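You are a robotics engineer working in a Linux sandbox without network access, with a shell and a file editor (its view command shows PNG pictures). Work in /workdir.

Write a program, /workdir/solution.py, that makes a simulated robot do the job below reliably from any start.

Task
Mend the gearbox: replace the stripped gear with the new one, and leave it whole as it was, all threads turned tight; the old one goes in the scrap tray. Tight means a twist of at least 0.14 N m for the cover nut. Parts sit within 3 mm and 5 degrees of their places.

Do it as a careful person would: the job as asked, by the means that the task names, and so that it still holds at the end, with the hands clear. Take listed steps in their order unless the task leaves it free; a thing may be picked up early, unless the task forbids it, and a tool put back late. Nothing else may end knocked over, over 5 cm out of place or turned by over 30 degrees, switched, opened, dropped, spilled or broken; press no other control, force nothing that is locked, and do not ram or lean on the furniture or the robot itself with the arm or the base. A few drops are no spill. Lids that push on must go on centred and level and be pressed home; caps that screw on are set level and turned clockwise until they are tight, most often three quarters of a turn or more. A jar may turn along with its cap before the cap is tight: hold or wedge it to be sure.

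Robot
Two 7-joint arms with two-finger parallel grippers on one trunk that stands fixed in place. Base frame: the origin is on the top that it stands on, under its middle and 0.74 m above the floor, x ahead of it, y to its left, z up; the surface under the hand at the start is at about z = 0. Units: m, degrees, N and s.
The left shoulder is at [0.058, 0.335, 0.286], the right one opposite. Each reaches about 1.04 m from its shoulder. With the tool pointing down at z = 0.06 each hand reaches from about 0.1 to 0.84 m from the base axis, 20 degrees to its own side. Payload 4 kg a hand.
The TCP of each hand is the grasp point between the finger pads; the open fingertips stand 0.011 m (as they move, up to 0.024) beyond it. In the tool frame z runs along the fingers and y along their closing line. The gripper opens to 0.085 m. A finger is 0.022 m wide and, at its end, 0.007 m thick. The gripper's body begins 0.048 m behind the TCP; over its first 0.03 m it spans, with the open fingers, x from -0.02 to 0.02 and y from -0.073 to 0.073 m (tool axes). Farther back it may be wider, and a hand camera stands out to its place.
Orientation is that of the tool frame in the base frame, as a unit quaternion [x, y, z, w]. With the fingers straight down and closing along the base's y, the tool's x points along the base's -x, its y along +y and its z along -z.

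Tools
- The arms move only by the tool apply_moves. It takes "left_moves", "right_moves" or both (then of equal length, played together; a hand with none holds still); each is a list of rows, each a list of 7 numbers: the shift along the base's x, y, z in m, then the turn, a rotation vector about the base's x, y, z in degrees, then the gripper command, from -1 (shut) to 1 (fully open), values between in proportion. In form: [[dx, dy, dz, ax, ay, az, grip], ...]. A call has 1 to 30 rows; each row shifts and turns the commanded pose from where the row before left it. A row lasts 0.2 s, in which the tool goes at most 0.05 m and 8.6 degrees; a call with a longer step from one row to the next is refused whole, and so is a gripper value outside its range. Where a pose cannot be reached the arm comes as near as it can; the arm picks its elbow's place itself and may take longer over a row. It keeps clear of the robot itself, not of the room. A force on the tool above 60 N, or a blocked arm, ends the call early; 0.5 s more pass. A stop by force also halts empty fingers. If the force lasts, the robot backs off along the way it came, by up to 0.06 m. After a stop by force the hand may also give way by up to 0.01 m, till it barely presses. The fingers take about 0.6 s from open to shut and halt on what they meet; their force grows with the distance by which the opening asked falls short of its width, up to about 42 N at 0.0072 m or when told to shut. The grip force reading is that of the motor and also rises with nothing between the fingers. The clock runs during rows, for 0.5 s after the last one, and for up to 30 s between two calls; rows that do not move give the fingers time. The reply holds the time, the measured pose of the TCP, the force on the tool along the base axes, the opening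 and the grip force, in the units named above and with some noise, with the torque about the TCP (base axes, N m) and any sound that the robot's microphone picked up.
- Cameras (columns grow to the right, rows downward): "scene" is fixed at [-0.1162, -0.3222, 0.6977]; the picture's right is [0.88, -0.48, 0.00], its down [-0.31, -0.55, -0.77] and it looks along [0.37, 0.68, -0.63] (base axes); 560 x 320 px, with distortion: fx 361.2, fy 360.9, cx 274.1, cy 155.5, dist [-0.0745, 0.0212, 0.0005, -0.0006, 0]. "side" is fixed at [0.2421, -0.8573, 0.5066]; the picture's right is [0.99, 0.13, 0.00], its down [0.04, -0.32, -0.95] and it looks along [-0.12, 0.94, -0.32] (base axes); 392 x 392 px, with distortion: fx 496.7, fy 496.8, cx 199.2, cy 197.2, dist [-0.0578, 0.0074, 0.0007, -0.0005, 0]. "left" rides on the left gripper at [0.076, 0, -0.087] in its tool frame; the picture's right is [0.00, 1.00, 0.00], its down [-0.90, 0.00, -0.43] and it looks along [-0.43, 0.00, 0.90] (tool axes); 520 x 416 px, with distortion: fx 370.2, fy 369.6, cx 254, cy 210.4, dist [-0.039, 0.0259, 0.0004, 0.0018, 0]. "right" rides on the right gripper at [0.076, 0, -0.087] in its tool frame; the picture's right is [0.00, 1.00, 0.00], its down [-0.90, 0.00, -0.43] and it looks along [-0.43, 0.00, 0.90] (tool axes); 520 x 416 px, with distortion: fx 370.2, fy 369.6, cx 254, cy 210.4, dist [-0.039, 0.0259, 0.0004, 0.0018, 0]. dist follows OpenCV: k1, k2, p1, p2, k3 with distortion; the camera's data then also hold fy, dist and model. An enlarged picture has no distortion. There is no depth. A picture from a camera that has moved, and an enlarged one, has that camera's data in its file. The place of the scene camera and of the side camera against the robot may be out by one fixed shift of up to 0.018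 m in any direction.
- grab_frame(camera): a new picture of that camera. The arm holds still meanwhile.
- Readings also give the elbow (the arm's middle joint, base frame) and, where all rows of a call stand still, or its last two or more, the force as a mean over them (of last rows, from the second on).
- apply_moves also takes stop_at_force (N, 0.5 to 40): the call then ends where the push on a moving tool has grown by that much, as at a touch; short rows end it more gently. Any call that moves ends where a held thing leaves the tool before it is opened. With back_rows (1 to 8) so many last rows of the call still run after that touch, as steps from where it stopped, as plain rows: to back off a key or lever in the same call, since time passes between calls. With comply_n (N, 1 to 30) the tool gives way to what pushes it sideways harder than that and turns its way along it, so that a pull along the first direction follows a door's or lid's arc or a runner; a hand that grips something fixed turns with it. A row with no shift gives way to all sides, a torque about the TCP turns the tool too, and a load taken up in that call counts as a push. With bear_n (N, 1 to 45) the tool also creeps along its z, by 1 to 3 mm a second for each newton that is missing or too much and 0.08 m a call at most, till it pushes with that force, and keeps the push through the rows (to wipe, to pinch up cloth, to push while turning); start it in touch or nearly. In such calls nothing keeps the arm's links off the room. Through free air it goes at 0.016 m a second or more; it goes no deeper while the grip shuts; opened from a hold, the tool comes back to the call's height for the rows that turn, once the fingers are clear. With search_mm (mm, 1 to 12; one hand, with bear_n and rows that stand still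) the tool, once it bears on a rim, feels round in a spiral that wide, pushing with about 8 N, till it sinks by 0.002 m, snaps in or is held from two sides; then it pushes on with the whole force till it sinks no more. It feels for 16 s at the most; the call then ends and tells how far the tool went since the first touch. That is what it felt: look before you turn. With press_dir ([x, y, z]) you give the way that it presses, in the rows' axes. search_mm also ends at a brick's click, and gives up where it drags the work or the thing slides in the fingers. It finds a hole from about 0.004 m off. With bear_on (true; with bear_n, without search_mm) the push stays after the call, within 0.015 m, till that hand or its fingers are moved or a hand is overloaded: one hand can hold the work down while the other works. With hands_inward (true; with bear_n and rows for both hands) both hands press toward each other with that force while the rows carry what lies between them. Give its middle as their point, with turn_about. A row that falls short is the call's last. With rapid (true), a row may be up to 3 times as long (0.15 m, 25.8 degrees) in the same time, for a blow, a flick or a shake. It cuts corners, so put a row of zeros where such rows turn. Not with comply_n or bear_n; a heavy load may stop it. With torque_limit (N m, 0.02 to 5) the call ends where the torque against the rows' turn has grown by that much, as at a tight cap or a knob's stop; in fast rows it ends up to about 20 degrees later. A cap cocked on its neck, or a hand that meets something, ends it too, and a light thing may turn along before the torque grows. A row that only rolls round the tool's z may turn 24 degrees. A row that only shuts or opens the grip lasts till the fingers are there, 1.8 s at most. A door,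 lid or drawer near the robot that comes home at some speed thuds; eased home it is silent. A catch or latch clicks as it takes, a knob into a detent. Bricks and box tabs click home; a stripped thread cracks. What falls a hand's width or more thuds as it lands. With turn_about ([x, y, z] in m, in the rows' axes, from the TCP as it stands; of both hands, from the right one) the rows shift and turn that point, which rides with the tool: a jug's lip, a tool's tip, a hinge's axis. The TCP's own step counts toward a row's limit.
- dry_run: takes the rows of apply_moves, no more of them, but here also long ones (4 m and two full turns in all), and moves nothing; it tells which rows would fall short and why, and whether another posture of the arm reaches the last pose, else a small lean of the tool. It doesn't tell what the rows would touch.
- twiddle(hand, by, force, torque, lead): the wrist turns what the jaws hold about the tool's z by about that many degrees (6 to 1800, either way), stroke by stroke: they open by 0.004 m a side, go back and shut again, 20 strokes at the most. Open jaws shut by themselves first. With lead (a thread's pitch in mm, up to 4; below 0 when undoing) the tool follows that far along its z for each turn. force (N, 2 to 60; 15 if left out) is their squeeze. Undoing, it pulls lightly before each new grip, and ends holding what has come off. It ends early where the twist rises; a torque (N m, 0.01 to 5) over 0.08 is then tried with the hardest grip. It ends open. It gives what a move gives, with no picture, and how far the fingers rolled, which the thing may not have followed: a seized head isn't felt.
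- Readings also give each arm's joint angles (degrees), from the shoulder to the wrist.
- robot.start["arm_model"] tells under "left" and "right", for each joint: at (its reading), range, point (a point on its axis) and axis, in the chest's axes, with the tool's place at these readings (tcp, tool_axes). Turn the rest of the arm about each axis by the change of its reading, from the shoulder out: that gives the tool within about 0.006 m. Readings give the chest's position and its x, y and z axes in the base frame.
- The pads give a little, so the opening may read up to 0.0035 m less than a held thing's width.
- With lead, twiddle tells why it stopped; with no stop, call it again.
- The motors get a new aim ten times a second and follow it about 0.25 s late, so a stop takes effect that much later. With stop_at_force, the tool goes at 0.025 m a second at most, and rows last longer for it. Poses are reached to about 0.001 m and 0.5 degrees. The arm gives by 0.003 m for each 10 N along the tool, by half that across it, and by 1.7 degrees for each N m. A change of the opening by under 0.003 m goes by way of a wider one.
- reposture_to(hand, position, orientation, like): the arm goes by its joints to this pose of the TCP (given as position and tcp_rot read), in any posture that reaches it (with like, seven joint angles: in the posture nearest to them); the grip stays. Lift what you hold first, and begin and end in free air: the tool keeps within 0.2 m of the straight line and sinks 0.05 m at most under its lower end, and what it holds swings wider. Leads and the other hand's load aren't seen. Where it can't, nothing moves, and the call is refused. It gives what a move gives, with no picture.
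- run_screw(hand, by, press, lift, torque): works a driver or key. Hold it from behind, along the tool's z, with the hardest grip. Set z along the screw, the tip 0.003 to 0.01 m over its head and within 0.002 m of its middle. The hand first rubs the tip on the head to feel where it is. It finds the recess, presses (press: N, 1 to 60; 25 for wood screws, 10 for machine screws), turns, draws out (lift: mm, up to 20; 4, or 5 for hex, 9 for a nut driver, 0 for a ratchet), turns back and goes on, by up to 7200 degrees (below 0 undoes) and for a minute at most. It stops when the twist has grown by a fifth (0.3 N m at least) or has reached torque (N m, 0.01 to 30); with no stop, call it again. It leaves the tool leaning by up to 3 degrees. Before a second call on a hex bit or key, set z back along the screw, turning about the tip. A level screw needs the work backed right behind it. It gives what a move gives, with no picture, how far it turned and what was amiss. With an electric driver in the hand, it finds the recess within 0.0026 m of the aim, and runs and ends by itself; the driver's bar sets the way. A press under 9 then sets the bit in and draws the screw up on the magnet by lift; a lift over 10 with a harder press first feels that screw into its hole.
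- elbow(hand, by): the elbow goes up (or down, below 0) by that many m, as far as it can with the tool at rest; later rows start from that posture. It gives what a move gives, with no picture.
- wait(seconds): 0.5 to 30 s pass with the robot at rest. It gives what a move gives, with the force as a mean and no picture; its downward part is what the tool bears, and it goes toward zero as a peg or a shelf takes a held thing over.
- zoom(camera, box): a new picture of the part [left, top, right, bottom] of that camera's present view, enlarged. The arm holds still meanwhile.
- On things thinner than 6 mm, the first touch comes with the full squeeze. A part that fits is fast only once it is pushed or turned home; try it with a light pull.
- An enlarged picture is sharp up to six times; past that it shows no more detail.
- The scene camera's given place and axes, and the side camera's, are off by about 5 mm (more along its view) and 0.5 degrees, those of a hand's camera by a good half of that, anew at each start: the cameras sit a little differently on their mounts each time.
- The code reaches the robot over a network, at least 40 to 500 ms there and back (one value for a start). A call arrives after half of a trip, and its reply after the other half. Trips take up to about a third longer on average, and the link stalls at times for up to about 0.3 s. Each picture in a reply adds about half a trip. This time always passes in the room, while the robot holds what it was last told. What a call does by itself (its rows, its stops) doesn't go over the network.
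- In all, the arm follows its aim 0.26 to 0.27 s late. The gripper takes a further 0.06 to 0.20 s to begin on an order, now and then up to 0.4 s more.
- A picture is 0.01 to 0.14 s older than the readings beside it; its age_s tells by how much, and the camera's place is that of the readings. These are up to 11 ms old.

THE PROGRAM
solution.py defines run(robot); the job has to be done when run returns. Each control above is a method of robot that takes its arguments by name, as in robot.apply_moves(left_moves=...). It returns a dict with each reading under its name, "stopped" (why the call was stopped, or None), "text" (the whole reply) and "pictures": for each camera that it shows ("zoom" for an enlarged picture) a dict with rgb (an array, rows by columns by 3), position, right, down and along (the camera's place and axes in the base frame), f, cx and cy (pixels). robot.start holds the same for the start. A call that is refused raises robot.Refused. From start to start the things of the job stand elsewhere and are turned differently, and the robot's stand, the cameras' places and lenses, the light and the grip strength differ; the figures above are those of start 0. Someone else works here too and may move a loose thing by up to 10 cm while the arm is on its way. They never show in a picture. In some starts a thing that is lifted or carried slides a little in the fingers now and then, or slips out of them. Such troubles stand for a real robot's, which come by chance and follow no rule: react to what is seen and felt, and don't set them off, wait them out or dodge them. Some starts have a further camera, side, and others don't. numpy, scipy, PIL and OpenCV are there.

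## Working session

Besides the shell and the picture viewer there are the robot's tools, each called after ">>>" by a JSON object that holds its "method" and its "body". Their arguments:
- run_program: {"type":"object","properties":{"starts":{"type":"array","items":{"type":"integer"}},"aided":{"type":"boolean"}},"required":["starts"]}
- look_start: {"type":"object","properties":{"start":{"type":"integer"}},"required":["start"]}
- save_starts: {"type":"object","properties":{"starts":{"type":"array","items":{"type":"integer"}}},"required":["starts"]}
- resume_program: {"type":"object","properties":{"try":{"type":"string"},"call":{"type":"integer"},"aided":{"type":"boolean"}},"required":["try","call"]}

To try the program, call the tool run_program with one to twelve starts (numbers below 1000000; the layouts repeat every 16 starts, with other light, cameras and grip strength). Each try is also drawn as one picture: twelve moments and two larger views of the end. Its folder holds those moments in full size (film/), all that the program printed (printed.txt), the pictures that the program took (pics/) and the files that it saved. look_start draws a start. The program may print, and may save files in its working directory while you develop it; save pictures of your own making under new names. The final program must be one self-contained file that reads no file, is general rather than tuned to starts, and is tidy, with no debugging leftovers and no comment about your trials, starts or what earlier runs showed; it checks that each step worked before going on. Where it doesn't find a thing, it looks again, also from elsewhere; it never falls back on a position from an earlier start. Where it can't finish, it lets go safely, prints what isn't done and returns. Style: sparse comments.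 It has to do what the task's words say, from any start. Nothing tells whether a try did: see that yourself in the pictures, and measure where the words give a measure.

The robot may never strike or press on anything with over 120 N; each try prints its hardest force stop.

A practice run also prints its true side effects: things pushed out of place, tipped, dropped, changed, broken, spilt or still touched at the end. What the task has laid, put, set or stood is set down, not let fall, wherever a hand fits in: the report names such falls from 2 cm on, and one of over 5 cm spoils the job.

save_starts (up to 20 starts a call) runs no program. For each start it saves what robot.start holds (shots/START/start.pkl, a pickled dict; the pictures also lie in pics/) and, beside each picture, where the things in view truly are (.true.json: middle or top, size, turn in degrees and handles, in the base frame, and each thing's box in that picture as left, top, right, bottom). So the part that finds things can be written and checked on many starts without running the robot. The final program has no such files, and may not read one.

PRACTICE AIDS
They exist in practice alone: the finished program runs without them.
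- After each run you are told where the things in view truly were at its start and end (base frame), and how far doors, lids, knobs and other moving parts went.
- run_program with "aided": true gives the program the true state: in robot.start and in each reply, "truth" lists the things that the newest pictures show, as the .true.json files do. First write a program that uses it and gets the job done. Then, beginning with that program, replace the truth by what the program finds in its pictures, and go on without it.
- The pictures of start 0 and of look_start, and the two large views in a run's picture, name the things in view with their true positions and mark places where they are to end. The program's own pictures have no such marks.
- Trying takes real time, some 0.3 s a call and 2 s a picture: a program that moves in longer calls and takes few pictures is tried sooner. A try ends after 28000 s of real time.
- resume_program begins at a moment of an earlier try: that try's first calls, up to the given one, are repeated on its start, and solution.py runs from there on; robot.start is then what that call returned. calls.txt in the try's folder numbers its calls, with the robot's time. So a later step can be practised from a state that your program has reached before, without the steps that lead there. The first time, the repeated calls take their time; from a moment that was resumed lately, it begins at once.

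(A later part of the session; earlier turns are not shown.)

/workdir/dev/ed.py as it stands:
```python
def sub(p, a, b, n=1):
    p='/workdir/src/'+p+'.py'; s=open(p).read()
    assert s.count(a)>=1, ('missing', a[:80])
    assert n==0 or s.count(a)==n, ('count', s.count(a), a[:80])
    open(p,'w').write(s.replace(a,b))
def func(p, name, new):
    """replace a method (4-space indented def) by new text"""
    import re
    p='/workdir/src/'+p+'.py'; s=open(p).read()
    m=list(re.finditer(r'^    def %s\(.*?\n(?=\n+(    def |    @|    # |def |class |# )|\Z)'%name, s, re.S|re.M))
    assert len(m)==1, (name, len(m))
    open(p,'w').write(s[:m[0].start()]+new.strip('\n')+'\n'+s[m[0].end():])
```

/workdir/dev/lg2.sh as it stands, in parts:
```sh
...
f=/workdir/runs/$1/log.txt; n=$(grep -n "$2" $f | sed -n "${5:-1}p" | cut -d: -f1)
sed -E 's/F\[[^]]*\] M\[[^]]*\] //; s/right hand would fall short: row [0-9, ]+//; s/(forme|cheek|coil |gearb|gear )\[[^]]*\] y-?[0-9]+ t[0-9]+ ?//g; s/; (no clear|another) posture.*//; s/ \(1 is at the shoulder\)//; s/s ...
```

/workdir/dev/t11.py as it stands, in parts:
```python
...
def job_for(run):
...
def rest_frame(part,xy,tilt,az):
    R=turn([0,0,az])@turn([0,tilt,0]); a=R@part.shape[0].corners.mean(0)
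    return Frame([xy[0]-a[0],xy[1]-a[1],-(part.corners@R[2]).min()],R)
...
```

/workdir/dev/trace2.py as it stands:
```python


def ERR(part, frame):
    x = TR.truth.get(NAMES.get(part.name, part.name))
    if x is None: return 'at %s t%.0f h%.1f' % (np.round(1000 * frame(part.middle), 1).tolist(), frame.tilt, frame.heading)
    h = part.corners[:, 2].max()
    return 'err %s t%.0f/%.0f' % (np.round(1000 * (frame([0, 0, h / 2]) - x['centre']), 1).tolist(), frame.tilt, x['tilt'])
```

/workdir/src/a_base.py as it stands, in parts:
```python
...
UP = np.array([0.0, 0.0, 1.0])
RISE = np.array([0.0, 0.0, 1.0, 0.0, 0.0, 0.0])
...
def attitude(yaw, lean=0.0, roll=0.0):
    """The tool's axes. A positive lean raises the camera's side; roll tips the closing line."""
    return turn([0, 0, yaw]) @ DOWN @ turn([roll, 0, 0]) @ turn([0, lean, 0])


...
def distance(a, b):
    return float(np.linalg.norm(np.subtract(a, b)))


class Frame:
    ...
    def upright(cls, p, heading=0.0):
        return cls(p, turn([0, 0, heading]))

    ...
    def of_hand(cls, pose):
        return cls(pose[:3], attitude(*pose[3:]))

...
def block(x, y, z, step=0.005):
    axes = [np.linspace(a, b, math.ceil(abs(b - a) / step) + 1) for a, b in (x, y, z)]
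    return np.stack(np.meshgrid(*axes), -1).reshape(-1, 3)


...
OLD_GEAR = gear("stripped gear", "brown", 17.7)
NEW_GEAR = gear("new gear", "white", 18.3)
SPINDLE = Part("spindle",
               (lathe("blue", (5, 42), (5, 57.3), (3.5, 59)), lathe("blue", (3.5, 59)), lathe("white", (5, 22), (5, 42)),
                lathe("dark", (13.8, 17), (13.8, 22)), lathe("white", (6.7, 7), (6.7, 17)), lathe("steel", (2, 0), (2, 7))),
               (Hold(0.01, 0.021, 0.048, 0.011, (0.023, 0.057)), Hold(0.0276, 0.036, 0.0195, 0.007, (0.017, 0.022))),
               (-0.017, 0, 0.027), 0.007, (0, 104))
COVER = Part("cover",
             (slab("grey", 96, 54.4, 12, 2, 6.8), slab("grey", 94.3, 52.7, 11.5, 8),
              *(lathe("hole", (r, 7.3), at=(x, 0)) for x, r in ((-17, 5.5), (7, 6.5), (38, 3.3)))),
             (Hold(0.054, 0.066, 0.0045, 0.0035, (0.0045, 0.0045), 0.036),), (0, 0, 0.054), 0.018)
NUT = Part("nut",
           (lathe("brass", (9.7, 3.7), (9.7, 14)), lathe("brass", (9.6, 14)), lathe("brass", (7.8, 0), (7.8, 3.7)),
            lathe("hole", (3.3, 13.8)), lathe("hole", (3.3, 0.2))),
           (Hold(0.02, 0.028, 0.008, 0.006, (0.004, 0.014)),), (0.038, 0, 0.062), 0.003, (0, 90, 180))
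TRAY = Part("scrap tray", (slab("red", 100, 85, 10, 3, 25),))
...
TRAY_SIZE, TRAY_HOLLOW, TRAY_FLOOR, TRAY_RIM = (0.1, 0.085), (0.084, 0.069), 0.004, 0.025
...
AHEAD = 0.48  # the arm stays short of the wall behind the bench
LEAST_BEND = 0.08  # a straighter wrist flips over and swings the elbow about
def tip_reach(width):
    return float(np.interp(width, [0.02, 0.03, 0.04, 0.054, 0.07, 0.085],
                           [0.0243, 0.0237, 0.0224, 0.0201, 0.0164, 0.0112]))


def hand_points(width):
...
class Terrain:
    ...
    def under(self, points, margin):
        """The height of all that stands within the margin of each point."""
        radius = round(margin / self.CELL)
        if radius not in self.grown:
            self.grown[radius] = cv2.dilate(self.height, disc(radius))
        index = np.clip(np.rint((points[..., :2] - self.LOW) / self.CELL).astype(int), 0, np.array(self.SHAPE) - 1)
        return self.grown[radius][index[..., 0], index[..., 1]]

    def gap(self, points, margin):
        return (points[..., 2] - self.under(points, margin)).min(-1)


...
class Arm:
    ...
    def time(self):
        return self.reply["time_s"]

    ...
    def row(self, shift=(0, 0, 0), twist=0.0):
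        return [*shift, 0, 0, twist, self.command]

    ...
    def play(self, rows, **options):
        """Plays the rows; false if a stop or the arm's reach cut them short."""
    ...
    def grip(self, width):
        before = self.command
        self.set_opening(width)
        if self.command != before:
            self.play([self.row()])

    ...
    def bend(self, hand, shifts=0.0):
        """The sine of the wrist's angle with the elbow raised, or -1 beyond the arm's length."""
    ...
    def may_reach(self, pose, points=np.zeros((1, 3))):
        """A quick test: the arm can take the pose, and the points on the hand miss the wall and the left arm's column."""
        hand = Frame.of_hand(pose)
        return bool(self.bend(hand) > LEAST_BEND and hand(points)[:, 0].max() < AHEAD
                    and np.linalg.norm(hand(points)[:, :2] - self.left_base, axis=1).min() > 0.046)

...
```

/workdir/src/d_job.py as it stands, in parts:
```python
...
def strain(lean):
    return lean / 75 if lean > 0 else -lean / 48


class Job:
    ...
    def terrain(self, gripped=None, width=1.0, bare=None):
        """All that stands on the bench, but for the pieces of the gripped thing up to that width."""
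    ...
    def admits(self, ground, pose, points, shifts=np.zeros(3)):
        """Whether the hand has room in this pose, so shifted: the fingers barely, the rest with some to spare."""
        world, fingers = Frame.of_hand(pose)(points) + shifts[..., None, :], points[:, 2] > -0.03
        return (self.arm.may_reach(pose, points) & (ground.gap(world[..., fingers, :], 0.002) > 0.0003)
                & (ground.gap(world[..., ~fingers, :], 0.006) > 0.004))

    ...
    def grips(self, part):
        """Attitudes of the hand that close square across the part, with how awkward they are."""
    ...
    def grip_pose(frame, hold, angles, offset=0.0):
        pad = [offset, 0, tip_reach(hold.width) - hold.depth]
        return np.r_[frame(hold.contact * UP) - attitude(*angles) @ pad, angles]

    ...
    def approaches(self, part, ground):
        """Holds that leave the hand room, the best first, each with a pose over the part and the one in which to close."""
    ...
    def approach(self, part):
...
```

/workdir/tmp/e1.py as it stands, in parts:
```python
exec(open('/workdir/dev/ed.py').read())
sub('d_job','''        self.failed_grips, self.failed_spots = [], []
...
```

View /workdir/tmp/a.png

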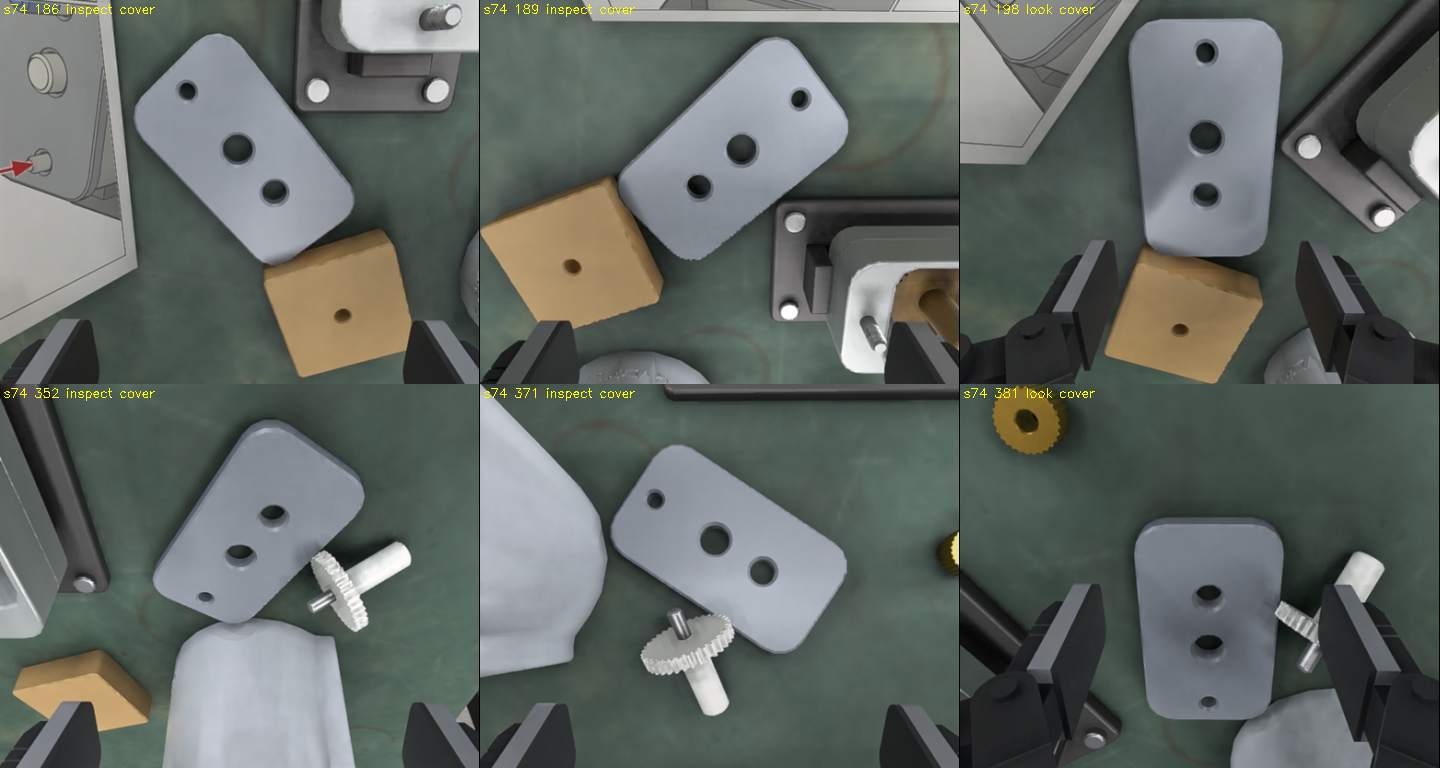

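```bash
cd /workdir && awk '/DROP \[95 57/{c=1} c' runs/052_start72/log.txt | grep -E "^#|bear|cover\[" | sed -E 's/E\[[^]]*\]//; s/M\[[^]]*\]//' | cut -c1-170 | head -50; python3 dev/pv.py 3 480 '052_start72' 303 309 332 363 392 398; cat dev/t26.py; cat dev/t11.py
```

```text
# DROP [95 57  4] y-90 t0
# TROUBLE the cover is dropped
# == find cover
# lying 0.60 err [-0.7, 0.3, 0.0] t1/0
# watch 0.72 err [-0.3, 0.5, 0.0] t0/0
# velocity [-0.0004, -0.0009, 0.0] 0.69 0.69
# inspect cover 0.74 err [-0.3, 0.2, 0.0] t0/0 
# == pick cover
314 app5 t566.4 [252.0 251.6 58.0] y-240.2 l14.9 F[0.2, -0.4, 0.3]  w0.1 g20 stop=4  cover[247, 191, 4] y-90 t0 
315 app11 t569.7 [251.7 252.2 26.3] y-240.2 l14.8 F[0.6, 0.3, 0.2]  w0.1 g21 stop=2  cover[245, 180, 4] y-90 t0 
316 app29 t576.5 [244.4 223.8 25.8] y-240.2 l14.7 F[0.6, 2.5, 4.8]  w0.1 g22 bear=4,comp=8,pres=[0, 0, -1]  cover[243, 159, 4] y-91 t0 forme[125, -192, 20] y-90 t0 
317 app3 t578.2 [245.0 221.8 53.5] y-240.3 l14.7 F[-0.4, 1.0, 0.2]  w0.1 g21   cover[242, 156, 4] y-91 t0 
# TROUBLE the cover had to be drawn into the open
# == find cover
# lying 0.65 err [-0.2, 1.0, 0.0] t0/0
# watch 0.72 err [0.1, 0.2, 0.0] t0/0
# velocity [0.0006, 0.0017, 0.0] 0.69 0.69
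# inspect cover 0.75 err [0.1, 0.0, 0.0] t0/0 
# == pick cover
346 app11 t635.9 [243.3 155.6 31.9] y-270.2 l0.0 F[-0.2, 0.5, 0.4]  w0.2 g19 stop=2  cover[243, 156, 4] y-91 t0 stopped in row 10 (right hand): the force on the tool chan
347 app29 t642.8 [236.1 168.3 31.8] y-270.2 l-0.0 F[0.4, -1.3, 4.1]  w0.2 g16 bear=4,comp=8,pres=[0, 0, -1]  cover[235, 169, 4] y-91 t0 
# TROUBLE the cover had to be drawn into the open
# == find cover
# lying 0.63 err [0.0, -0.0, 0.0] t0/0
# watch 0.72 err [0.1, -0.1, 0.0] t0/0
# velocity [0.0043, 0.0038, 0.0] 0.69 0.69
# inspect cover 0.72 err [-0.1, -0.2, 0.0] t1/0 
# == pick cover
376 app29 t705.1 [241.8 181.4 31.8] y-269.8 l-0.0 F[-0.7, -0.7, 4.5]  w0.0 g16 bear=4,comp=8,pres=[0, 0, -1]  cover[242, 182, 4] y-91 t0 
# TROUBLE the cover had to be drawn into the open
# == find cover
# lying 0.63 err [-0.3, -0.7, 0.0] t0/0
# watch 0.72 err [-0.1, -0.2, 0.0] t0/0
# velocity [0.0021, -0.0004, 0.0] 0.69 0.69
# inspect cover 0.74 err [-0.5, -0.6, 0.0] t0/0 
# == pick cover
404 app11 t761.2 [240.4 181.4 31.7] y-270.2 l-0.2 F[-0.2, 0.3, 1.5]  w0.2 g17 stop=2  cover[242, 181, 4] y-91 t0 stopped in row 10 (right hand): the force on the tool cha
405 app29 t768.0 [241.3 197.0 31.7] y-270.2 l-0.2 F[-0.2, 0.5, 3.0]  w0.2 g16 bear=4,comp=8,pres=[0, 0, -1]  cover[242, 197, 4] y-91 t0 
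# TROUBLE the cover had to be drawn into the open
6
exec(open('/workdir/dev/t11.py').read().split("if __name__")[0])
job,tr=job_for('runs/050_start88')
p=[p for p in load('runs/050_start88') if p['n']==173][0]; t=p['truth']['spindle']; print(t)
for az in range(0,360,5):
    R=turn([0,0,az])@turn([0,104,0])
f=None
v=job.sight.views([shot(q) for q in load('runs/050_start88') if q['n'] in (167,170,173)])
f,s=job.sight.resting(SPINDLE,v,Frame(np.array(t['centre'])-SPINDLE.middle),0.004); print(f(SPINDLE.middle),s,bearing(f.R[1,2],f.R[0,2]))
job.places[SPINDLE]=f; job.places[OLD_GEAR]=job.box*Frame(OLD_GEAR.seat)
print(len(list(job.approaches(SPINDLE,job.terrain()))))
import inspect
src=open('/workdir/src/d_job.py').read()
part=SPINDLE; self=job
arm, frame, ground, whole = self.arm, self.places[part], self.terrain(part), self.terrain()
outline, hand = frame(part.corners), hand_points(0.0)
shifts = np.vstack([ring(radius, 0) for radius in np.arange(0.015, 0.14, 0.015)])
ways = outline + np.linspace(0, shifts, 25)[:, :, None]
blocked = ground.under(ways, 0) > TRAY_FLOOR + 0.001
c1 = 10 * (blocked.any(0) & ~blocked[0]).mean(-1); c2= 4 * np.linalg.norm(shifts, axis=1)
c3 = sum((ground.under(ways[-1], margin) > TRAY_FLOOR + 0.001).mean(-1) for margin in (0, 0.008, 0.016, 0.024))
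poses = [self.grip_pose(frame, part.holds[0], angles) + 0.0055 * RISE for _, angles in self.grips(part) if math.hypot(*angles[1:]) < 30]
c4=0
for spare in (0, 0.006, 0.012):
    opened = hand_points(part.holds[0].opening + spare)
    c4 = c4+0.5 * ~np.any([self.admits(ground, pose, opened, shifts) for pose in poses], 0)
c=c1+c2+c3+c4
for k in np.argsort(c)[:10]: print(shifts[k].round(3), c1[k].round(2),c2[k].round(2),c3[k].round(2),c4[k])
exec(open('/workdir/dev/off2.py').read())
import os
def job_for(run):
    pics=load(run); s=sight_for(pics,run); n=int(run.split('start')[1])%16
    class R: start=pickle.load(open('/workdir/shots/%d/start.pkl'%n,'rb'))
    job=Job(R); job.sight=s
    first=[]
    for p in pics:
        if p['tag']!='tour': break
        first.append(p)
    tr=dict(pics[len(first)+2]['truth'])
    job.bare=s.bare_bench(s.views([shot(p) for p in first]))
    c=tr['cover']; job.box=Frame.upright([c['centre'][0],c['centre'][1],0],90)
    job.bare|=Terrain.inside(job.box,np.add(BASE_SIZE,0.008))
    t=tr['tray']; job.register(TRAY,Frame.upright([*t['centre'][:2],0],t['yaw']))
    g=tr['new gear']; job.register(NEW_GEAR,Frame([*g['centre'][:2],0]))
    job.arm.reply=dict(R.start); job.arm.reply['right_tcp_rot']=Rotation.from_matrix(attitude(-240)).as_quat(); job.arm.reply['right_joint angles']=[0]*6+[-140]
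    job.arm.reply['right_position']=[0.19,0.12,0.14]
    return job,tr
def rest_frame(part,xy,tilt,az):
    R=turn([0,0,az])@turn([0,tilt,0]); a=R@part.shape[0].corners.mean(0)
    return Frame([xy[0]-a[0],xy[1]-a[1],-(part.corners@R[2]).min()],R)
if __name__=='__main__':
    rng=np.random.default_rng(1); res={112:[]}
    for run in sorted(glob.glob('/workdir/runs/032_start*')):
        job,tr=job_for(run); home=job.places.pop(NEW_GEAR).p; 
        job.bare|=Terrain.within(home,0.03)
        if home[1]>0.36: job.bare|=(Terrain.XY[...,1]>tr['gearbox leaflet']['centre'][1]+0.215)&(Terrain.XY[...,1]<0.6)&(Terrain.XY[...,0]>0.12)
        job.go=lambda *a,**k: True; job.arm.grip=lambda w: None
        for tilt in res:
            k=0
            while k<12:
                a=rng.uniform(0,2*np.pi); xy=home[:2]+rng.uniform(0.03,0.1)*np.array([np.cos(a),np.sin(a)])
                f=rest_frame(NEW_GEAR,xy,tilt,rng.uniform(0,360)); job.places.pop(NEW_GEAR,None)
                if job.terrain().gap(f(NEW_GEAR.corners)*[1,1,0],0.002)<0: continue
                k+=1; job.places[NEW_GEAR]=f
                try: pose=job.approach(NEW_GEAR)[1]; res[tilt].append(1)
                except NoWay: res[tilt].append(0); print(run[-2:],tilt,np.round(xy,3),round(bearing(f.R[1,2],f.R[0,2])),end=' | ')
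    print(); print({k:np.mean(v) for k,v in res.items()})
```

View /workdir/tmp/a.png

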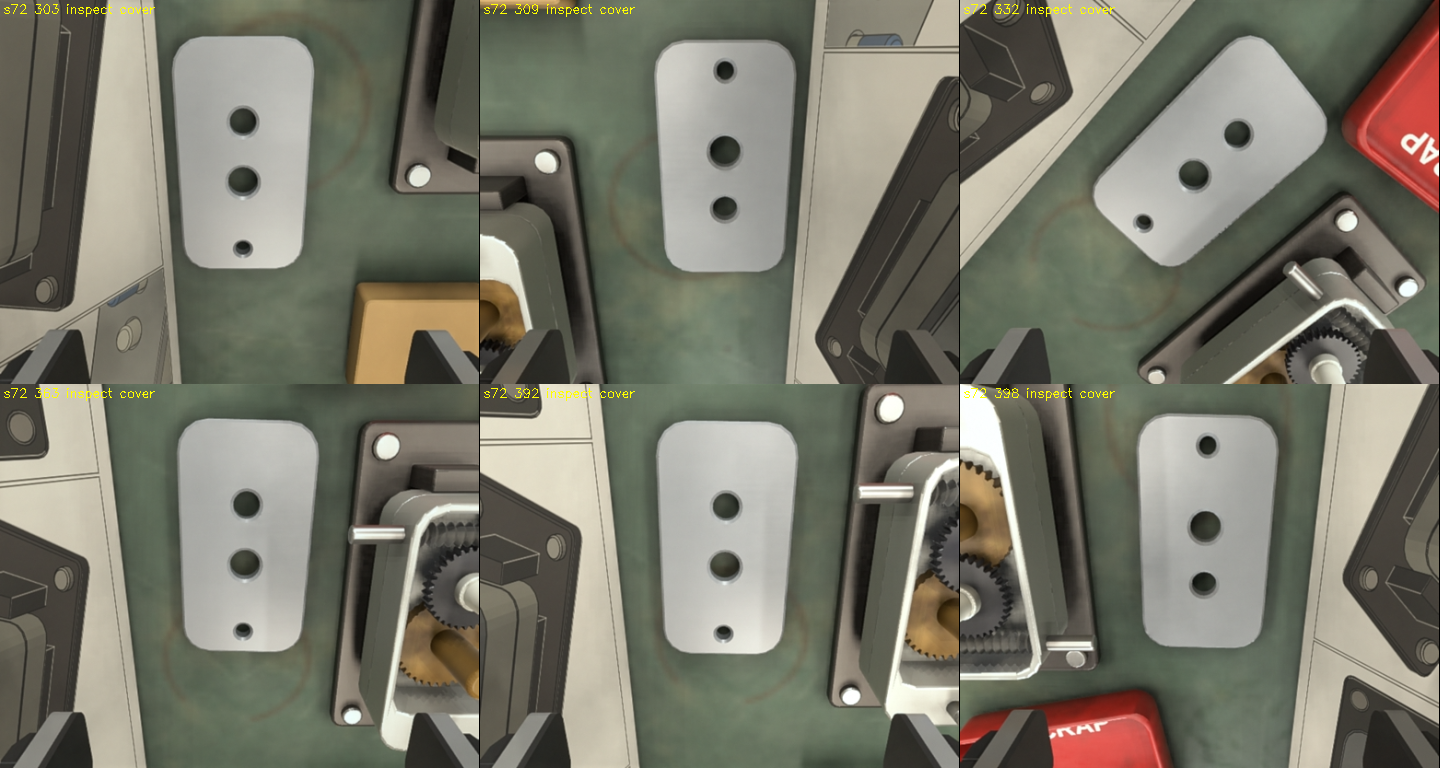

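```bash
cd /workdir && for s in 66 74; do echo "=== $s"; n=$(grep -n DROP runs/052_start$s/log.txt | tail -1 | cut -d: -f1); tail -n +$n runs/052_start$s/log.txt | grep -E "^#|bear|cover\[|dry no" | sed -E 's/E\[[^]]*\]//; s/M\[[^]]*\]//; s/right hand would fall short: row [0-9, ]+//' | cut -c1-200 | awk '{ if ($2=="dry") { d++; if (d<=2) print } else { if (d>2) print "  ..." d " dry"; d=0; print } }' | head -40; done; python3 dev/pv.py 3 480 '052_start74' 512 525 534
```

```text
=== 66
# DROP [-58  86  10] y-81 t13
# TROUBLE the cover is dropped
# == find cover
# lying 0.17 err [13.0, 3.5, -6.0] t0/13
# lying 0.19 err [7.9, 1.7, -6.0] t0/13
# lying 0.22 err [-107.4, -370.5, -6.0] t0/13
# guesses [('0.20 0.61', 'err [36.8, -44.9, 24.9] t95/13'), ('0.16 0.61', 'err [40.0, -46.3, 32.3] t89/13'), ('0.15 0.62', 'err [100.7, -68.6, 41.6] t87/13'), ('0.15 0.61', 'err [39.3, -45.7, 34.0] t9
# watch 0.17 err [-37.5, 19.3, -6.0] t0/13
229 dry no 13: (row 4: the arm would meet the other arm; short by 0.002 m and 5.0 degrees; another posture of the arm reaches the last pose)
230 dry no 15: (row 7: the arm would meet the other arm; short by 0.0 m and 5.0 degrees; another posture of the arm reaches the last pose)
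  ...11 dry
# inspect cover 0.25 err [34.8, -46.0, 21.5] t97/13 
# watch 0.20 err [6.1, 0.8, -6.0] t0/13
# inspect cover 0.22 err [43.8, -45.7, -6.0] t0/13 
# lying 0.22 err [40.9, -34.2, -6.0] t0/13
# lying 0.19 err [4.7, 1.4, -6.0] t0/13
# lying 0.18 err [7.8, 0.2, -6.0] t0/13
# lying 0.36 err [-1.7, -0.5, -6.0] t1/13
# watch 0.27 err [-6.8, 19.8, -6.0] t0/13
316 dry no 14: (row 3: the arm would meet the robot's body; short by 0.002 m and 3.0 degrees; another posture of the arm reaches the last pose)
317 dry no 17: (row 6: the arm would meet the robot's body; short by 0.0 m and 4.0 degrees; another posture of the arm reaches the last pose)
  ...3 dry
# inspect cover 0.51 err [0.4, -1.0, -0.5] t11/13 
# == pick cover
327 dry no 29: (row 10: the arm would meet the robot's body; short by 0.002 m and 8.0 degrees; another posture of the arm reaches the last pose)
328 dry no 23: (row 3: the arm would meet the robot's body; short by 0.029 m and 0.0 degrees; no clear posture reaches the last pose from here; it does with the tool turned by [0.0, 14.0, 4.0] degrees
  ...84 dry
# TROUBLE the cover is out of reach
# == find cover
# lying 0.32 err [-2.2, -1.2, -6.0] t0/13
# lying 0.40 err [0.5, 2.8, -6.0] t0/13
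# watch 0.23 err [-7.0, -0.9, -6.0] t0/13
460 dry no 4: (row 3: the arm would meet the robot's body; short by 0.02 m and 0.0 degrees; no clear posture reaches the last pose from here; it does with the tool turned by [-11.0, 10.0, 4.0] degrees
461 dry no 5: (row 1: the arm would meet the robot's body; short by 0.014 m and 0.0 degrees; another posture of the arm reaches the last pose)
# == sidestep [-0.015, -0.026, 0.005]
477 dry no 26: (row 11: the arm would meet the robot's body; short by 0.001 m and 3.0 degrees; another posture of the arm reaches the last pose)
478 dry no 28: (row 16: the arm would meet the robot's body; short by 0.0 m and 5.0 degrees; another posture of the arm reaches the last pose)
  ...3 dry
# inspect cover 0.54 err [0.2, -0.9, 0.2] t10/13 
# == pick cover
=== 74
# DROP [-66  38   4] y-83 t180
# TROUBLE the cover is dropped
# == find cover
# lying 0.62 err [-0.4, 0.1, 0.0] t1/180
# watch 0.71 err [-0.4, -0.1, 0.0] t0/180
# velocity [0.0295, 0.0081, 0.0] 0.67 0.67
513 dry no 4: (row 3: the arm would meet the other arm; short by 0.022 m and 0.0 degrees; another posture of the arm reaches the last pose)
# == sidestep [-0.026, -0.015, 0.005]
518 dry no 18: (row 4: the arm would meet the robot's body; short by 0.005 m and 8.0 degrees; another posture of the arm reaches the last pose)
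519 dry no 21: (row 4: the arm would meet the robot's body; short by 0.026 m and 0.0 degrees; another posture of the arm reaches the last pose)
  ...7 dry
# inspect cover 0.66 err [-0.2, -0.1, 0.0] t0/180 
# == pick cover
# TROUBLE the cover is out of reach
547 dry no 7: (row 1: the arm would meet the other arm; short by 0.022 m and 0.0 degrees; another posture of the arm reaches the last pose)
548 dry no 8: (row 1: the arm would meet the other arm; short by 0.022 m and 0.0 degrees; another posture of the arm reaches the last pose)
  ...7 dry
# == sidestep [-0.015, -0.026, 0.005]
# == find cover
# lying 0.64 err [0.1, -0.2, 0.0] t0/180
562 dry no 5: (row 3: the arm would meet the other arm; short by 0.01 m and 0.0 degrees; another posture of the arm reaches the last pose)
563 dry no 6: (row 3: the arm would meet the other arm; short by 0.011 m and 0.0 degrees; another posture of the arm reaches the last pose)
  ...3 dry
# watch 0.71 err [-0.3, -0.1, 0.0] t0/180
# velocity [0.0057, 0.007, 0.0] 0.67 0.67
575 dry no 4: (row 3: the arm would meet the other arm; short by 0.02 m and 0.0 degrees; another posture of the arm reaches the last pose)
# == sidestep [-0.015, -0.026, 0.005]
580 dry no 18: (row 5: the arm would meet the other arm; short by 0.003 m and 5.0 degrees; another posture of the arm reaches the last pose)
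581 dry no 21: (row 4: the arm would meet the robot's body; short by 0.019 m and 0.0 degrees; another posture of the arm reaches the last pose)
  ...7 dry
# inspect cover 0.65 err [-0.4, -0.1, 0.0] t0/180 
# == pick cover
598 dry no 12: (row 8: the arm would meet the robot's body; short by 0.005 m and 7.0 degrees; another posture of the arm reaches the last pose)
599 dry no 14: (row 10: the arm would meet the robot's body; short by 0.0 m and 3.0 degrees; another posture of the arm reaches the last pose)
  ...18 dry
# TROUBLE the cover is out of reach
# == find cover
# lying 0.64 err [-0.1, -0.1, 0.0] t0/180
626 dry no 5: (row 3: the arm would meet the other arm; short by 0.011 m and 0.0 degrees; another posture of the arm reaches the last pose)
627 dry no 6: (row 3: the arm would meet the other arm; short by 0.011 m and 0.0 degrees; another posture of the arm reaches the last pose)
3
```

View /workdir/tmp/a.png

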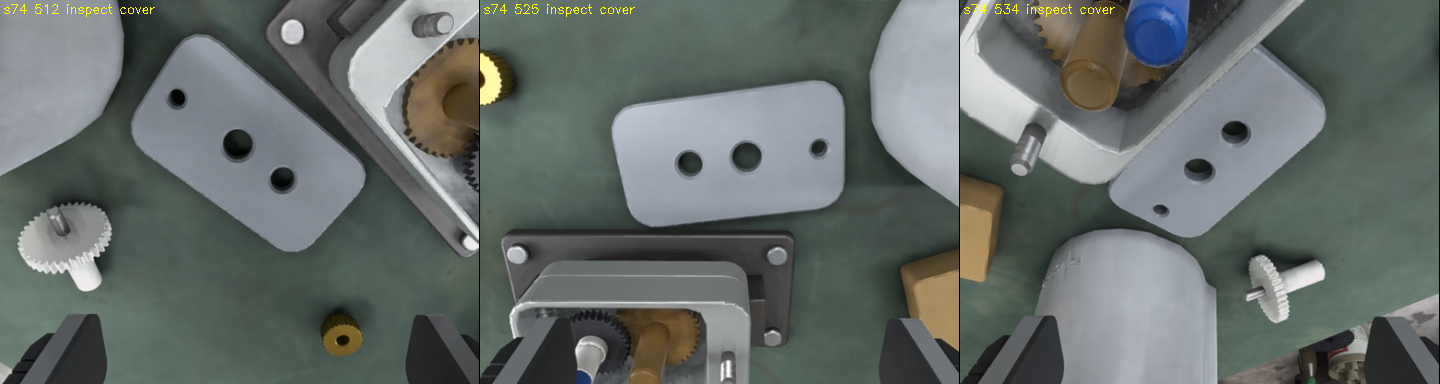

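```bash
cd /workdir && cp -r src tmp/src_v5 && cat dev/off2.py | head -40 && cat > dev/t31.py <<'E'
exec(open('/workdir/dev/t11.py').read().split("if __name__")[0])
import sys,time
rng=np.random.default_rng(3); res=[]; slow=0
which=sys.argv[1]
for run in sorted(glob.glob('/workdir/runs/053_start*'))[:int(sys.argv[2])]:
    job,tr=job_for(run)
    job.places.update({p:job.box*Frame(p.seat) for p in (OLD_GEAR,SPINDLE)})
    def go(goal,then=(),ground=None):
        for pose in (goal,*then):
            h=Frame.of_hand(pose)
            if not job.arm.may_reach(pose,hand_points(0.05)) or min(np.linalg.norm(h([0,0,-z])[:2]-job.arm.left_base) for z in (0.1,0.2,0.3))<0.115: return False
        return True
    job.go=go; job.arm.grip=lambda w: None; job.arm.shift=lambda *a,**k: True; job.arm.play=lambda *a,**k: True
    k=0; line=''
    while k<8:
        xy=job.box.p[:2]+rng.uniform(-0.13,0.13,2)
        if which=='cover': part=COVER; f=Frame.upright([*xy,0],rng.choice([90,-90])+rng.normal(0,35))
        else:
            part={'gear':NEW_GEAR,'nut':NUT,'spindle':SPINDLE}[which]; f=rest_frame(part,xy,rng.choice(part.rests),rng.uniform(0,360))
        job.places.pop(part,None)
        g=job.terrain().gap(np.vstack([f(part.corners),f(part.points)])*[1,1,0],0.002)
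        if g<0 or (part is not COVER and job.terrain().gap(f(part.corners)*[1,1,0],0.012)==0): continue
        k+=1; job.places[part]=f; job.missing=[]; out='X'
        for n in range(4):
            t=time.time()
            try: job.approach(part); out=str(n); break
            except NoWay: out='N%d'%n; break
            except Trouble: pass
            finally: slow=max(slow,time.time()-t)
        res.append(out); line+=out+(' ' if out[0] in '0123' else '(%d,%d,%d) '%(*(1000*xy),f.heading))
    print(run[-3:],line,flush=True)
print({k:res.count(k) for k in sorted(set(res))},'slowest %.1f s'%slow)
E
time python3 dev/t31.py cover 12
```

```text
import pickle, sys, glob, time
import numpy as np, cv2
src=''.join(open('/workdir/src/%s.py'%n).read() for n in ('a_base','b_view','c_sight','d_job'))+open('/workdir/dev/trace2.py').read()
class _T: truth={}; tag=''
TR=_T(); NAMES = {'cover nut': 'nut', 'gear cover': 'cover', 'clutch spindle': 'spindle', 'scrap tray': 'tray'}
def note(*a): print('#',*[np.round(x,4).tolist() if isinstance(x,(np.ndarray,float)) else x for x in a])
exec(compile(src,'src','exec'))
def load(run):
    out=[]
    with open(run+'/pics.pkl','rb') as f:
        while True:
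            try: p=pickle.load(f)
            except EOFError: break
            p['rgb']=cv2.imdecode(p.pop('png'),1); p.setdefault('time',0); out.append(p)
    return out
def shot(p):
    hand=Frame(p['tcp'],Rotation.from_quat(p['quat']).as_matrix())
    return p,hand,[hand(x) for x in finger_pieces(p['w'])]
def sight_for(pics,run=None):
    s=Sight.__new__(Sight); s.mount=np.zeros(6); s.shift=np.zeros(3); s.bench=None
    first=[]
    for p in pics:
        if p['tag']!='tour': break
        first.append(p)
    s.views([shot(p) for p in first])
    if run:
        for l in open(run+'/log.txt'):
            if l.startswith('# calibrated'): s.mount[:]=eval(l[l.rindex('['):])
    return s
100 1 0 1 1 0 1 1 1 
101 2 1 X(239,326,-99) 1 1 0 1 1 
102 0 0 0 0 0 1 0 0 
103 0 1 0 0 1 X(38,229,148) 0 0 
104 0 0 0 0 0 0 1 0 
106 0 0 0 0 1 0 0 0 
110 0 X(226,303,80) 0 0 0 0 N0(231,178,99) 0 
t94 0 0 0 0 N0(232,179,101) 0 0 0 
t96 0 0 1 1 0 0 0 1 
t97 0 0 0 0 1 1 0 1 
t98 0 0 0 0 0 0 0 0 
t99 1 1 0 0 0 1 0 0 
{'0': 65, '1': 25, '2': 1, 'N0': 2, 'X': 3} slowest 2.2 s
real	6m50.377s
user	6m40.728s
sys	0m3.300s
```

```bash
cd /workdir && python3 - <<'E'
exec(open('/workdir/dev/ed.py').read())
func('a_base','may_reach','''    def may_reach(self, pose, points=np.zeros((1, 3)), shifts=np.zeros(3)):
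        """A quick test: the arm can take the pose, so shifted, and the points on the hand miss the wall and the left arm's column."""
        hand = Frame.of_hand(pose)
        world = (hand(points) + shifts[..., None, :])[..., :2]
        return ((self.bend(hand, shifts) > LEAST_BEND) & (world[..., 0].max(-1) < AHEAD)
                & (((world - self.left_base) ** 2).sum(-1).min(-1) > 0.046 ** 2))
''')
sub('d_job','return (self.arm.may_reach(pose, points) & (ground','return (self.arm.may_reach(pose, points, shifts) & (ground')
func('d_job','drag','''    def ways_out(self, part, ground):
        """Shifts over the bench that bring the part to where it can be gripped, with what they cost."""
        frame = self.places[part]
        shifts = block((-0.14, 0.14), (-0.14, 0.14), (0, 0), 0.007)
        ways = frame(part.corners) + np.linspace(0, shifts, 25)[:, :, None]
        blocked = ground.under(ways, 0) > TRAY_FLOOR + 0.001
        length = np.linalg.norm(shifts, axis=1)
        cost = 10 * (blocked.any(0) & ~blocked[0]).mean(-1) + 4 * length + (length < 0.012)
        cost += sum((ground.under(ways[-1], margin) > TRAY_FLOOR + 0.001).mean(-1) for margin in (0, 0.008, 0.016, 0.024))
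        cost += 8 * np.maximum(0, 0.16 - np.linalg.norm((frame.p + shifts)[:, :2] - self.arm.left_base, axis=1))
        poses = [self.grip_pose(frame, part.holds[0], angles) + 0.0055 * RISE for _, angles in sorted(self.grips(part))[:24]]
        for spare in (0, 0.006, 0.012):
            tight, opened = cost < cost.min() + 1.5, hand_points(part.holds[0].opening + spare)
            for pose in poses:
                tight[tight] = ~self.admits(ground, pose, opened, shifts[tight]) if tight.any() else []
            cost += 0.5 * tight
        return sorted(zip(cost, shifts), key=lambda way: way[0])

    def drag(self, part):
        """Draws a thing that lies too tight for a grip into the open, with the shut fingers pressed on it."""
        arm, frame, ground, whole = self.arm, self.places[part], self.terrain(part), self.terrain()
        if frame(part.corners)[:, 2].min() > 0.015:
            return False
        hand, options = hand_points(0.0), []
        for (cost, shift), along, lean, yaw in product(self.ways_out(part, ground)[:40:3], {0, part.holds[0].leeway, -part.holds[0].leeway},
                                                       (0, 15, -15, 30), range(-270, -89, 30)):
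            point = frame(part.middle + [0.85 * along, 0, 0])
            point[2] = whole.under(point, 0.006)
            pose = np.r_[point - attitude(yaw, lean)[:, 2] * tip_reach(0), yaw, lean, 0]
            pose += RISE * (point[2] - Frame.of_hand(pose)(hand)[:, 2].min())
            if self.admits(ground, pose, hand, np.linspace(0, shift, 13)).all():
                crowding = max(0.0, 0.17 - distance(Frame.of_hand(pose)(-0.15 * UP)[:2], arm.left_base))
                options.append((cost + 0.3 * strain(lean) + 2 * abs(along) + 8 * crowding, pose, shift))
        arm.grip(0.0)
        for _, pose, shift in sorted(options, key=lambda option: option[0])[:60]:
            if self.go(pose + 0.025 * RISE, [pose, pose + np.r_[shift, 0, 0, 0]], whole):
                arm.shift(-0.032 * UP, 0.003, stop_at_force=2)
                arm.play([arm.row()] * 4 + [arm.row(shift / 25)] * 25, bear_n=4, comply_n=8, press_dir=[0, 0, -1])
                arm.shift(0.03 * UP)
                self.places[part] = Frame(shift) * frame
                if distance(frame.p[:2], self.places[TRAY].p[:2]) < TRAY.radius + part.radius:
                    self.missing.insert(0, TRAY)
                return True
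        return False
''')
E
sed -i 's/    k=0; line=.*/    k=0; line=""; cache={}/; s/        g=job.terrain().gap(np.vstack/        T=cache.setdefault(0,cache.get(0) or job.terrain())\n        g=T.gap(np.vstack/; s/and job.terrain().gap(f(part.corners)/and T.gap(f(part.corners)/' dev/t31.py; time python3 dev/t31.py cover 12
```

```text
100 1 0 1 1 0 1 1 1 
101 1 1 X(239,326,-99) 1 1 0 1 1 
102 0 0 0 0 0 1 0 0 
103 0 1 0 0 1 0 0 0 
104 0 0 0 0 0 0 1 0 
106 0 0 0 0 1 0 0 0 
110 0 X(226,303,80) 0 0 0 0 2 0 
t94 0 0 0 0 1 0 0 0 
t96 0 0 1 1 0 0 0 1 
t97 0 0 0 0 1 1 0 1 
t98 0 0 0 0 0 0 0 0 
t99 1 1 0 0 0 1 0 0 
{'0': 66, '1': 27, '2': 1, 'X': 2} slowest 6.6 s
real	3m42.649s
user	3m29.234s
sys	0m13.828s
```

```bash
cd /workdir && sed -i 's/shifts = block((-0.14, 0.14), (-0.14, 0.14), (0, 0), 0.007)/shifts = block((-0.14, 0.14), (-0.21, 0.21), (0, 0), 0.007)/' src/d_job.py && (python3 dev/t31.py cover 12 > tmp/o1.txt & python3 dev/t31.py gear 6 > tmp/o2.txt; wait; cat tmp/o1.txt tmp/o2.txt)
```

```text
100 1 0 1 1 0 1 1 1 
101 1 1 X(239,326,-99) 1 1 0 1 1 
102 0 0 0 0 0 1 0 0 
103 0 1 0 0 1 0 0 0 
104 0 0 0 0 0 0 1 0 
106 0 0 0 0 1 0 0 0 
110 0 X(226,303,80) 0 0 0 0 2 0 
t94 0 0 0 0 1 0 0 0 
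t96 0 0 1 1 0 0 0 1 
t97 0 0 0 0 1 1 0 1 
t98 0 0 0 0 0 0 0 0 
t99 1 1 0 0 0 1 0 0 
{'0': 66, '1': 27, '2': 1, 'X': 2} slowest 7.5 s
100 1 0 0 0 0 0 0 1 
101 0 0 0 0 0 0 0 1 
102 0 0 0 0 0 0 0 0 
103 0 0 0 0 0 0 0 0 
104 0 0 0 0 0 0 0 0 
106 0 2 0 0 N0(123,294,-21) 0 1 0 
{'0': 42, '1': 4, '2': 1, 'N0': 1} slowest 11.2 s
```

```bash
cd /workdir && cat > dev/t32.py <<'E'
exec(open('/workdir/dev/t11.py').read().split("if __name__")[0])
ims=[]
for run,(x,y,h) in (('runs/053_start101',(239,326,-99)),('runs/053_start110',(226,303,80))):
    job,tr=job_for(run)
    job.places.update({p:job.box*Frame(p.seat) for p in (OLD_GEAR,SPINDLE)})
    job.places[COVER]=Frame.upright([x/1000,y/1000,0],h)
    print([(round(c,2),(s*1000).round().astype(int).tolist()[:2]) for c,s in job.ways_out(COVER,job.terrain(COVER))[:8]])
    H=job.terrain().height
    im=cv2.applyColorMap(np.uint8(np.clip(H/0.1,0,1)**0.6*255),cv2.COLORMAP_JET)[60:260,150:450][::-1,::-1]
    ims.append(cv2.resize(im,None,fx=2.4,fy=2.4,interpolation=cv2.INTER_NEAREST))
cv2.imwrite('tmp/a.png',np.hstack(ims))
E
python3 dev/t32.py
```

```text
[(np.float64(0.44), [-7, -14]), (np.float64(0.55), [-14, 0]), (np.float64(0.55), [-14, -7]), (np.float64(0.55), [-14, 7]), (np.float64(0.56), [-14, -14]), (np.float64(1.06), [0, -147]), (np.float64(1.4), [-7, 0]), (np.float64(1.41), [-7, -7])]
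[(np.float64(1.83), [-14, 112]), (np.float64(1.91), [-14, 105]), (np.float64(1.92), [-21, 112]), (np.float64(2.04), [-21, 105]), (np.float64(2.04), [-14, 119]), (np.float64(2.04), [-21, 119]), (np.float64(2.06), [-14, 98]), (np.float64(2.1), [-14, 91])]
```

View /workdir/tmp/a.png

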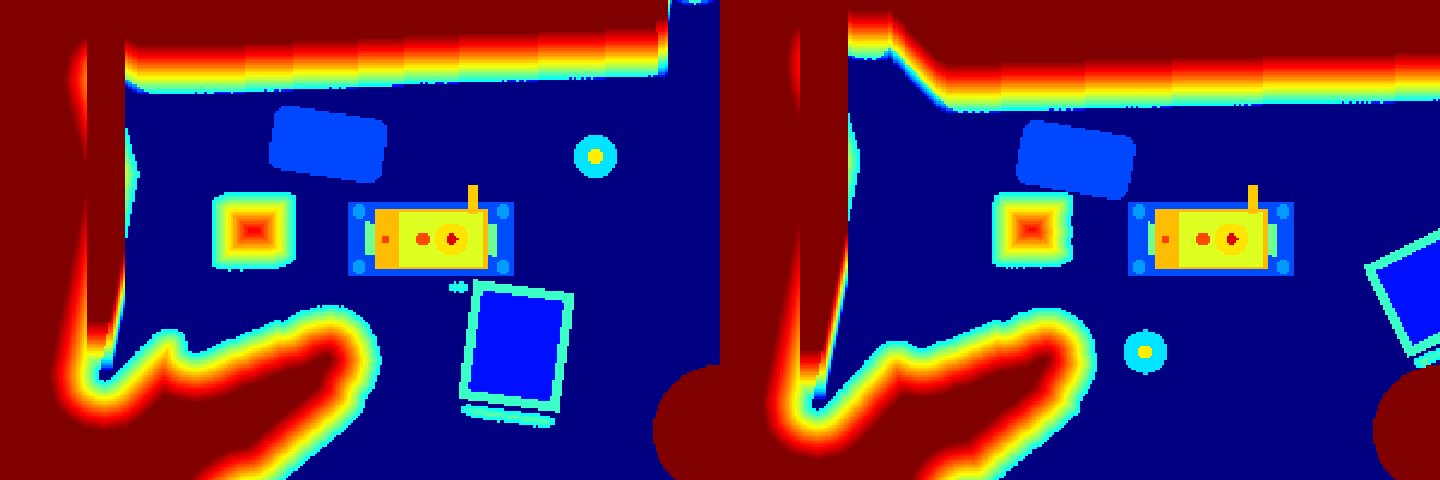

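```bash
cd /workdir && cat > dev/t32.py <<'E'
exec(open('/workdir/dev/t11.py').read().split("if __name__")[0])
for run,(x,y,h) in (('runs/053_start101',(239,326,-99)),('runs/053_start110',(226,303,80))):
    job,tr=job_for(run)
    job.places.update({p:job.box*Frame(p.seat) for p in (OLD_GEAR,SPINDLE)})
    job.places[COVER]=Frame.upright([x/1000,y/1000,0],h)
    job.arm.grip=lambda w: None; job.arm.shift=lambda *a,**k: True; job.arm.play=lambda *a,**k: True
    def go(goal,then=(),ground=None):
        print('go',np.round(goal,3)); return True
    job.go=go
    for k in range(4):
        print(job.places[COVER].p,len(list(job.approaches(COVER,job.terrain()))))
        print([(round(float(c),2),(s*1000).round().astype(int).tolist()[:2]) for c,s in job.ways_out(COVER,job.terrain(COVER))[:8]])
        job.drag(COVER)
E
python3 dev/t32.py
```

```text
[0.239 0.326 0.   ] 0
[(0.44, [-7, -14]), (0.55, [-14, 0]), (0.55, [-14, -7]), (0.55, [-14, 7]), (0.56, [-14, -14]), (1.06, [0, -147]), (1.4, [-7, 0]), (1.41, [-7, -7])]
go [ 2.39e-01  3.26e-01  5.60e-02 -2.70e+02  0.00e+00  0.00e+00]
[0.232 0.312 0.   ] 0
[(0.43, [0, 14]), (0.48, [0, 21]), (0.55, [-7, 14]), (0.58, [-7, 21]), (1.38, [0, 0]), (1.4, [0, 7]), (1.5, [-7, -14]), (1.51, [7, -133])]
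go [ 2.32e-01  3.12e-01  5.60e-02 -2.70e+02  0.00e+00  0.00e+00]
[0.232 0.326 0.   ] 0
[(0.43, [0, -14]), (0.55, [-7, -14]), (1.38, [0, 0]), (1.4, [0, -7]), (1.43, [0, 7]), (1.48, [7, -147]), (1.52, [-7, 0]), (1.53, [-7, -7])]
go [ 2.32e-01  3.26e-01  5.60e-02 -2.70e+02  0.00e+00  0.00e+00]
[0.232 0.312 0.   ] 0
[(0.43, [0, 14]), (0.48, [0, 21]), (0.55, [-7, 14]), (0.58, [-7, 21]), (1.38, [0, 0]), (1.4, [0, 7]), (1.5, [-7, -14]), (1.51, [7, -133])]
go [ 2.32e-01  3.12e-01  5.60e-02 -2.70e+02  0.00e+00  0.00e+00]
[0.226 0.303 0.   ] 0
[(1.83, [-14, 112]), (1.91, [-14, 105]), (1.92, [-21, 112]), (2.04, [-21, 105]), (2.04, [-14, 119]), (2.04, [-21, 119]), (2.06, [-14, 98]), (2.1, [-14, 91])]
go [ 2.18e-01  2.67e-01  5.80e-02 -1.20e+02  1.50e+01  0.00e+00]
[0.233 0.324 0.   ] 0
[(1.75, [-21, 91]), (1.83, [-21, 84]), (1.85, [-28, 91]), (1.96, [-21, 98]), (1.96, [-28, 84]), (1.96, [-35, 91]), (1.97, [-28, 98]), (1.99, [-21, 77])]
go [ 2.25e-01  2.88e-01  5.80e-02 -1.20e+02  1.50e+01  0.00e+00]
[0.233 0.303 0.   ] 0
[(1.83, [-21, 112]), (1.91, [-21, 105]), (1.93, [-28, 112]), (2.04, [-21, 119]), (2.04, [-28, 105]), (2.04, [-35, 112]), (2.05, [-28, 119]), (2.07, [-21, 98])]
go [ 2.25e-01  2.67e-01  5.80e-02 -1.20e+02  1.50e+01  0.00e+00]
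[0.233 0.317 0.   ] 0
[(1.78, [-21, 98]), (1.86, [-21, 91]), (1.87, [-28, 98]), (1.99, [-21, 105]), (1.99, [-28, 91]), (1.99, [-35, 98]), (1.99, [-28, 105]), (2.01, [-21, 84])]
go [ 2.25e-01  2.81e-01  5.80e-02 -1.20e+02  1.50e+01  0.00e+00]
```

```bash
cd /workdir && python3 - <<'E'
exec(open('/workdir/dev/ed.py').read())
func('d_job','ways_out','''    def ways_out(self, part, ground):
        """Shifts over the bench that bring the part to where it can be gripped, the best first, with their costs."""
        frame, hold = self.places[part], part.holds[0]
        shifts = block((-0.14, 0.14), (-0.21, 0.21), (0, 0), 0.007)
        ways = frame(part.corners) + np.linspace(0, shifts, 25)[:, :, None]
        blocked, length = ground.under(ways, 0) > TRAY_FLOOR + 0.001, np.linalg.norm(shifts, axis=1)
        cost = 10 * (blocked.any(0) & ~blocked[0]).mean(-1) + 4 * length + 2 * (length < 0.012)
        cost += sum((ground.under(ways[-1], margin) > TRAY_FLOOR + 0.001).mean(-1) for margin in (0, 0.008, 0.016, 0.024))
        cost += 8 * np.maximum(0, 0.16 - np.linalg.norm((frame.p + shifts)[:, :2] - self.arm.left_base, axis=1))
        poses = [self.grip_pose(frame, hold, angles) + (0.001 if part is COVER else 0.0055) * RISE
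                 for _, angles in sorted(self.grips(part))[:24]]
        for spare in (0, 0.006, 0.012):
            tight, opened = np.flatnonzero(cost < cost.min() + 1.5), hand_points(hold.opening + spare)
            for pose in poses:
                tight = tight[~self.admits(ground, pose, opened, shifts[tight])]
            cost[tight] += 0.5
        return sorted(zip(cost, shifts), key=lambda way: way[0])
''')
E
(python3 dev/t31.py cover 12 > tmp/o1.txt & python3 dev/t31.py gear 10 > tmp/o2.txt; wait; cat tmp/o1.txt tmp/o2.txt)
```

```text
100 1 0 1 1 0 1 1 1 
101 1 1 1 X(230,236,-71) 1 0 1 1 
102 0 0 0 0 0 1 0 0 
103 0 1 0 0 1 0 0 0 
104 0 0 0 0 0 0 1 0 
106 0 0 0 0 1 0 0 0 
110 0 X(226,303,80) 0 0 0 0 2 0 
t94 0 0 0 0 1 0 0 0 
t96 0 0 1 1 0 0 0 1 
t97 0 0 0 0 1 1 0 1 
t98 0 0 0 0 0 0 0 0 
t99 1 1 0 0 0 1 0 0 
{'0': 66, '1': 27, '2': 1, 'X': 2} slowest 7.3 s
100 1 0 0 0 0 0 0 1 
101 0 0 0 0 0 0 0 1 
102 0 0 0 0 0 0 0 0 
103 0 0 0 0 0 0 0 0 
104 0 0 0 0 0 0 0 0 
106 0 2 0 0 N0(123,294,-21) 0 1 0 
110 0 0 0 0 0 0 0 0 
t94 0 0 0 0 0 0 1 0 
t96 0 0 0 0 0 0 0 0 
t97 0 0 0 0 0 0 0 0 
{'0': 73, '1': 5, '2': 1, 'N0': 1} slowest 10.4 s
```

```bash
cd /workdir && grep -E "^#" runs/051_start79/log.txt | cut -c1-150 | grep -n -A12 "slipped" | head -50; python3 dev/pv.py 4 380 '051_start79' 'inspect cover' | tail -1
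```

```text
23:# TROUBLE the spindle has slipped out
24-# == find spindle
25-# lying 0.60 err [-0.3, 0.3, -4.4] t104/104
26-# watch 0.71 err [-0.3, 0.6, -4.4] t104/104
27-# velocity [-0.0111, -0.0179, 0.0] 0.69 0.68
28-# inspect spindle 0.80 err [0.5, -0.3, -0.4] t104/104
29-# == pick spindle
30-# look spindle 0.61 err [0.5, -1.4, -0.4] t104/104
31-# held spindle 0.57 err [0.2, -1.2, -0.3] t103/104 change [-0.9, -0.0, 0.0]
32-# == put in cover
33-# == set down spindle
34-# held spindle 0.60 err [1.4, -0.5, -0.2] t104/104 change [-0.0, -0.1, 0.0]
35-# short 0.6638
--
102:# TROUBLE the cover has slipped out
103-# == find cover
104-# lying 0.16 err [-13.7, 37.9, -74.0] t0/56
105-# lying 0.11 err [-260.1, -28.2, -74.0] t0/56
106-# lying 0.00 None
107-# guesses [('0.32 0.60', 'err [-13.6, 2.8, 6.3] t89/56'), ('0.30 0.59', 'err [-14.2, 2.6, 6.6] t88/56'), ('0.28 0.60', 'err [-14.2, 5.3, 5.2] t87/56')
108-# watch 0.00 None
109-# inspect cover 0.33 err [-7.4, -2.9, -32.0] t1/56
110-# lying 0.15 err [-32.0, 47.4, -74.0] t0/56
111-# lying 0.19 err [-11.3, -41.3, -74.0] t0/56
112-# lying 0.19 err [-14.0, 50.7, -74.0] t0/56
113-# lying 0.00 None
114-# guesses [('0.30 0.63', 'err [-1.4, -0.3, -2.4] t44/56'), ('0.29 0.64', 'err [90.6, -151.7, -45.3] t86/56'), ('0.29 0.62', 'err [93.2, -130.5, -43.3]
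120
```

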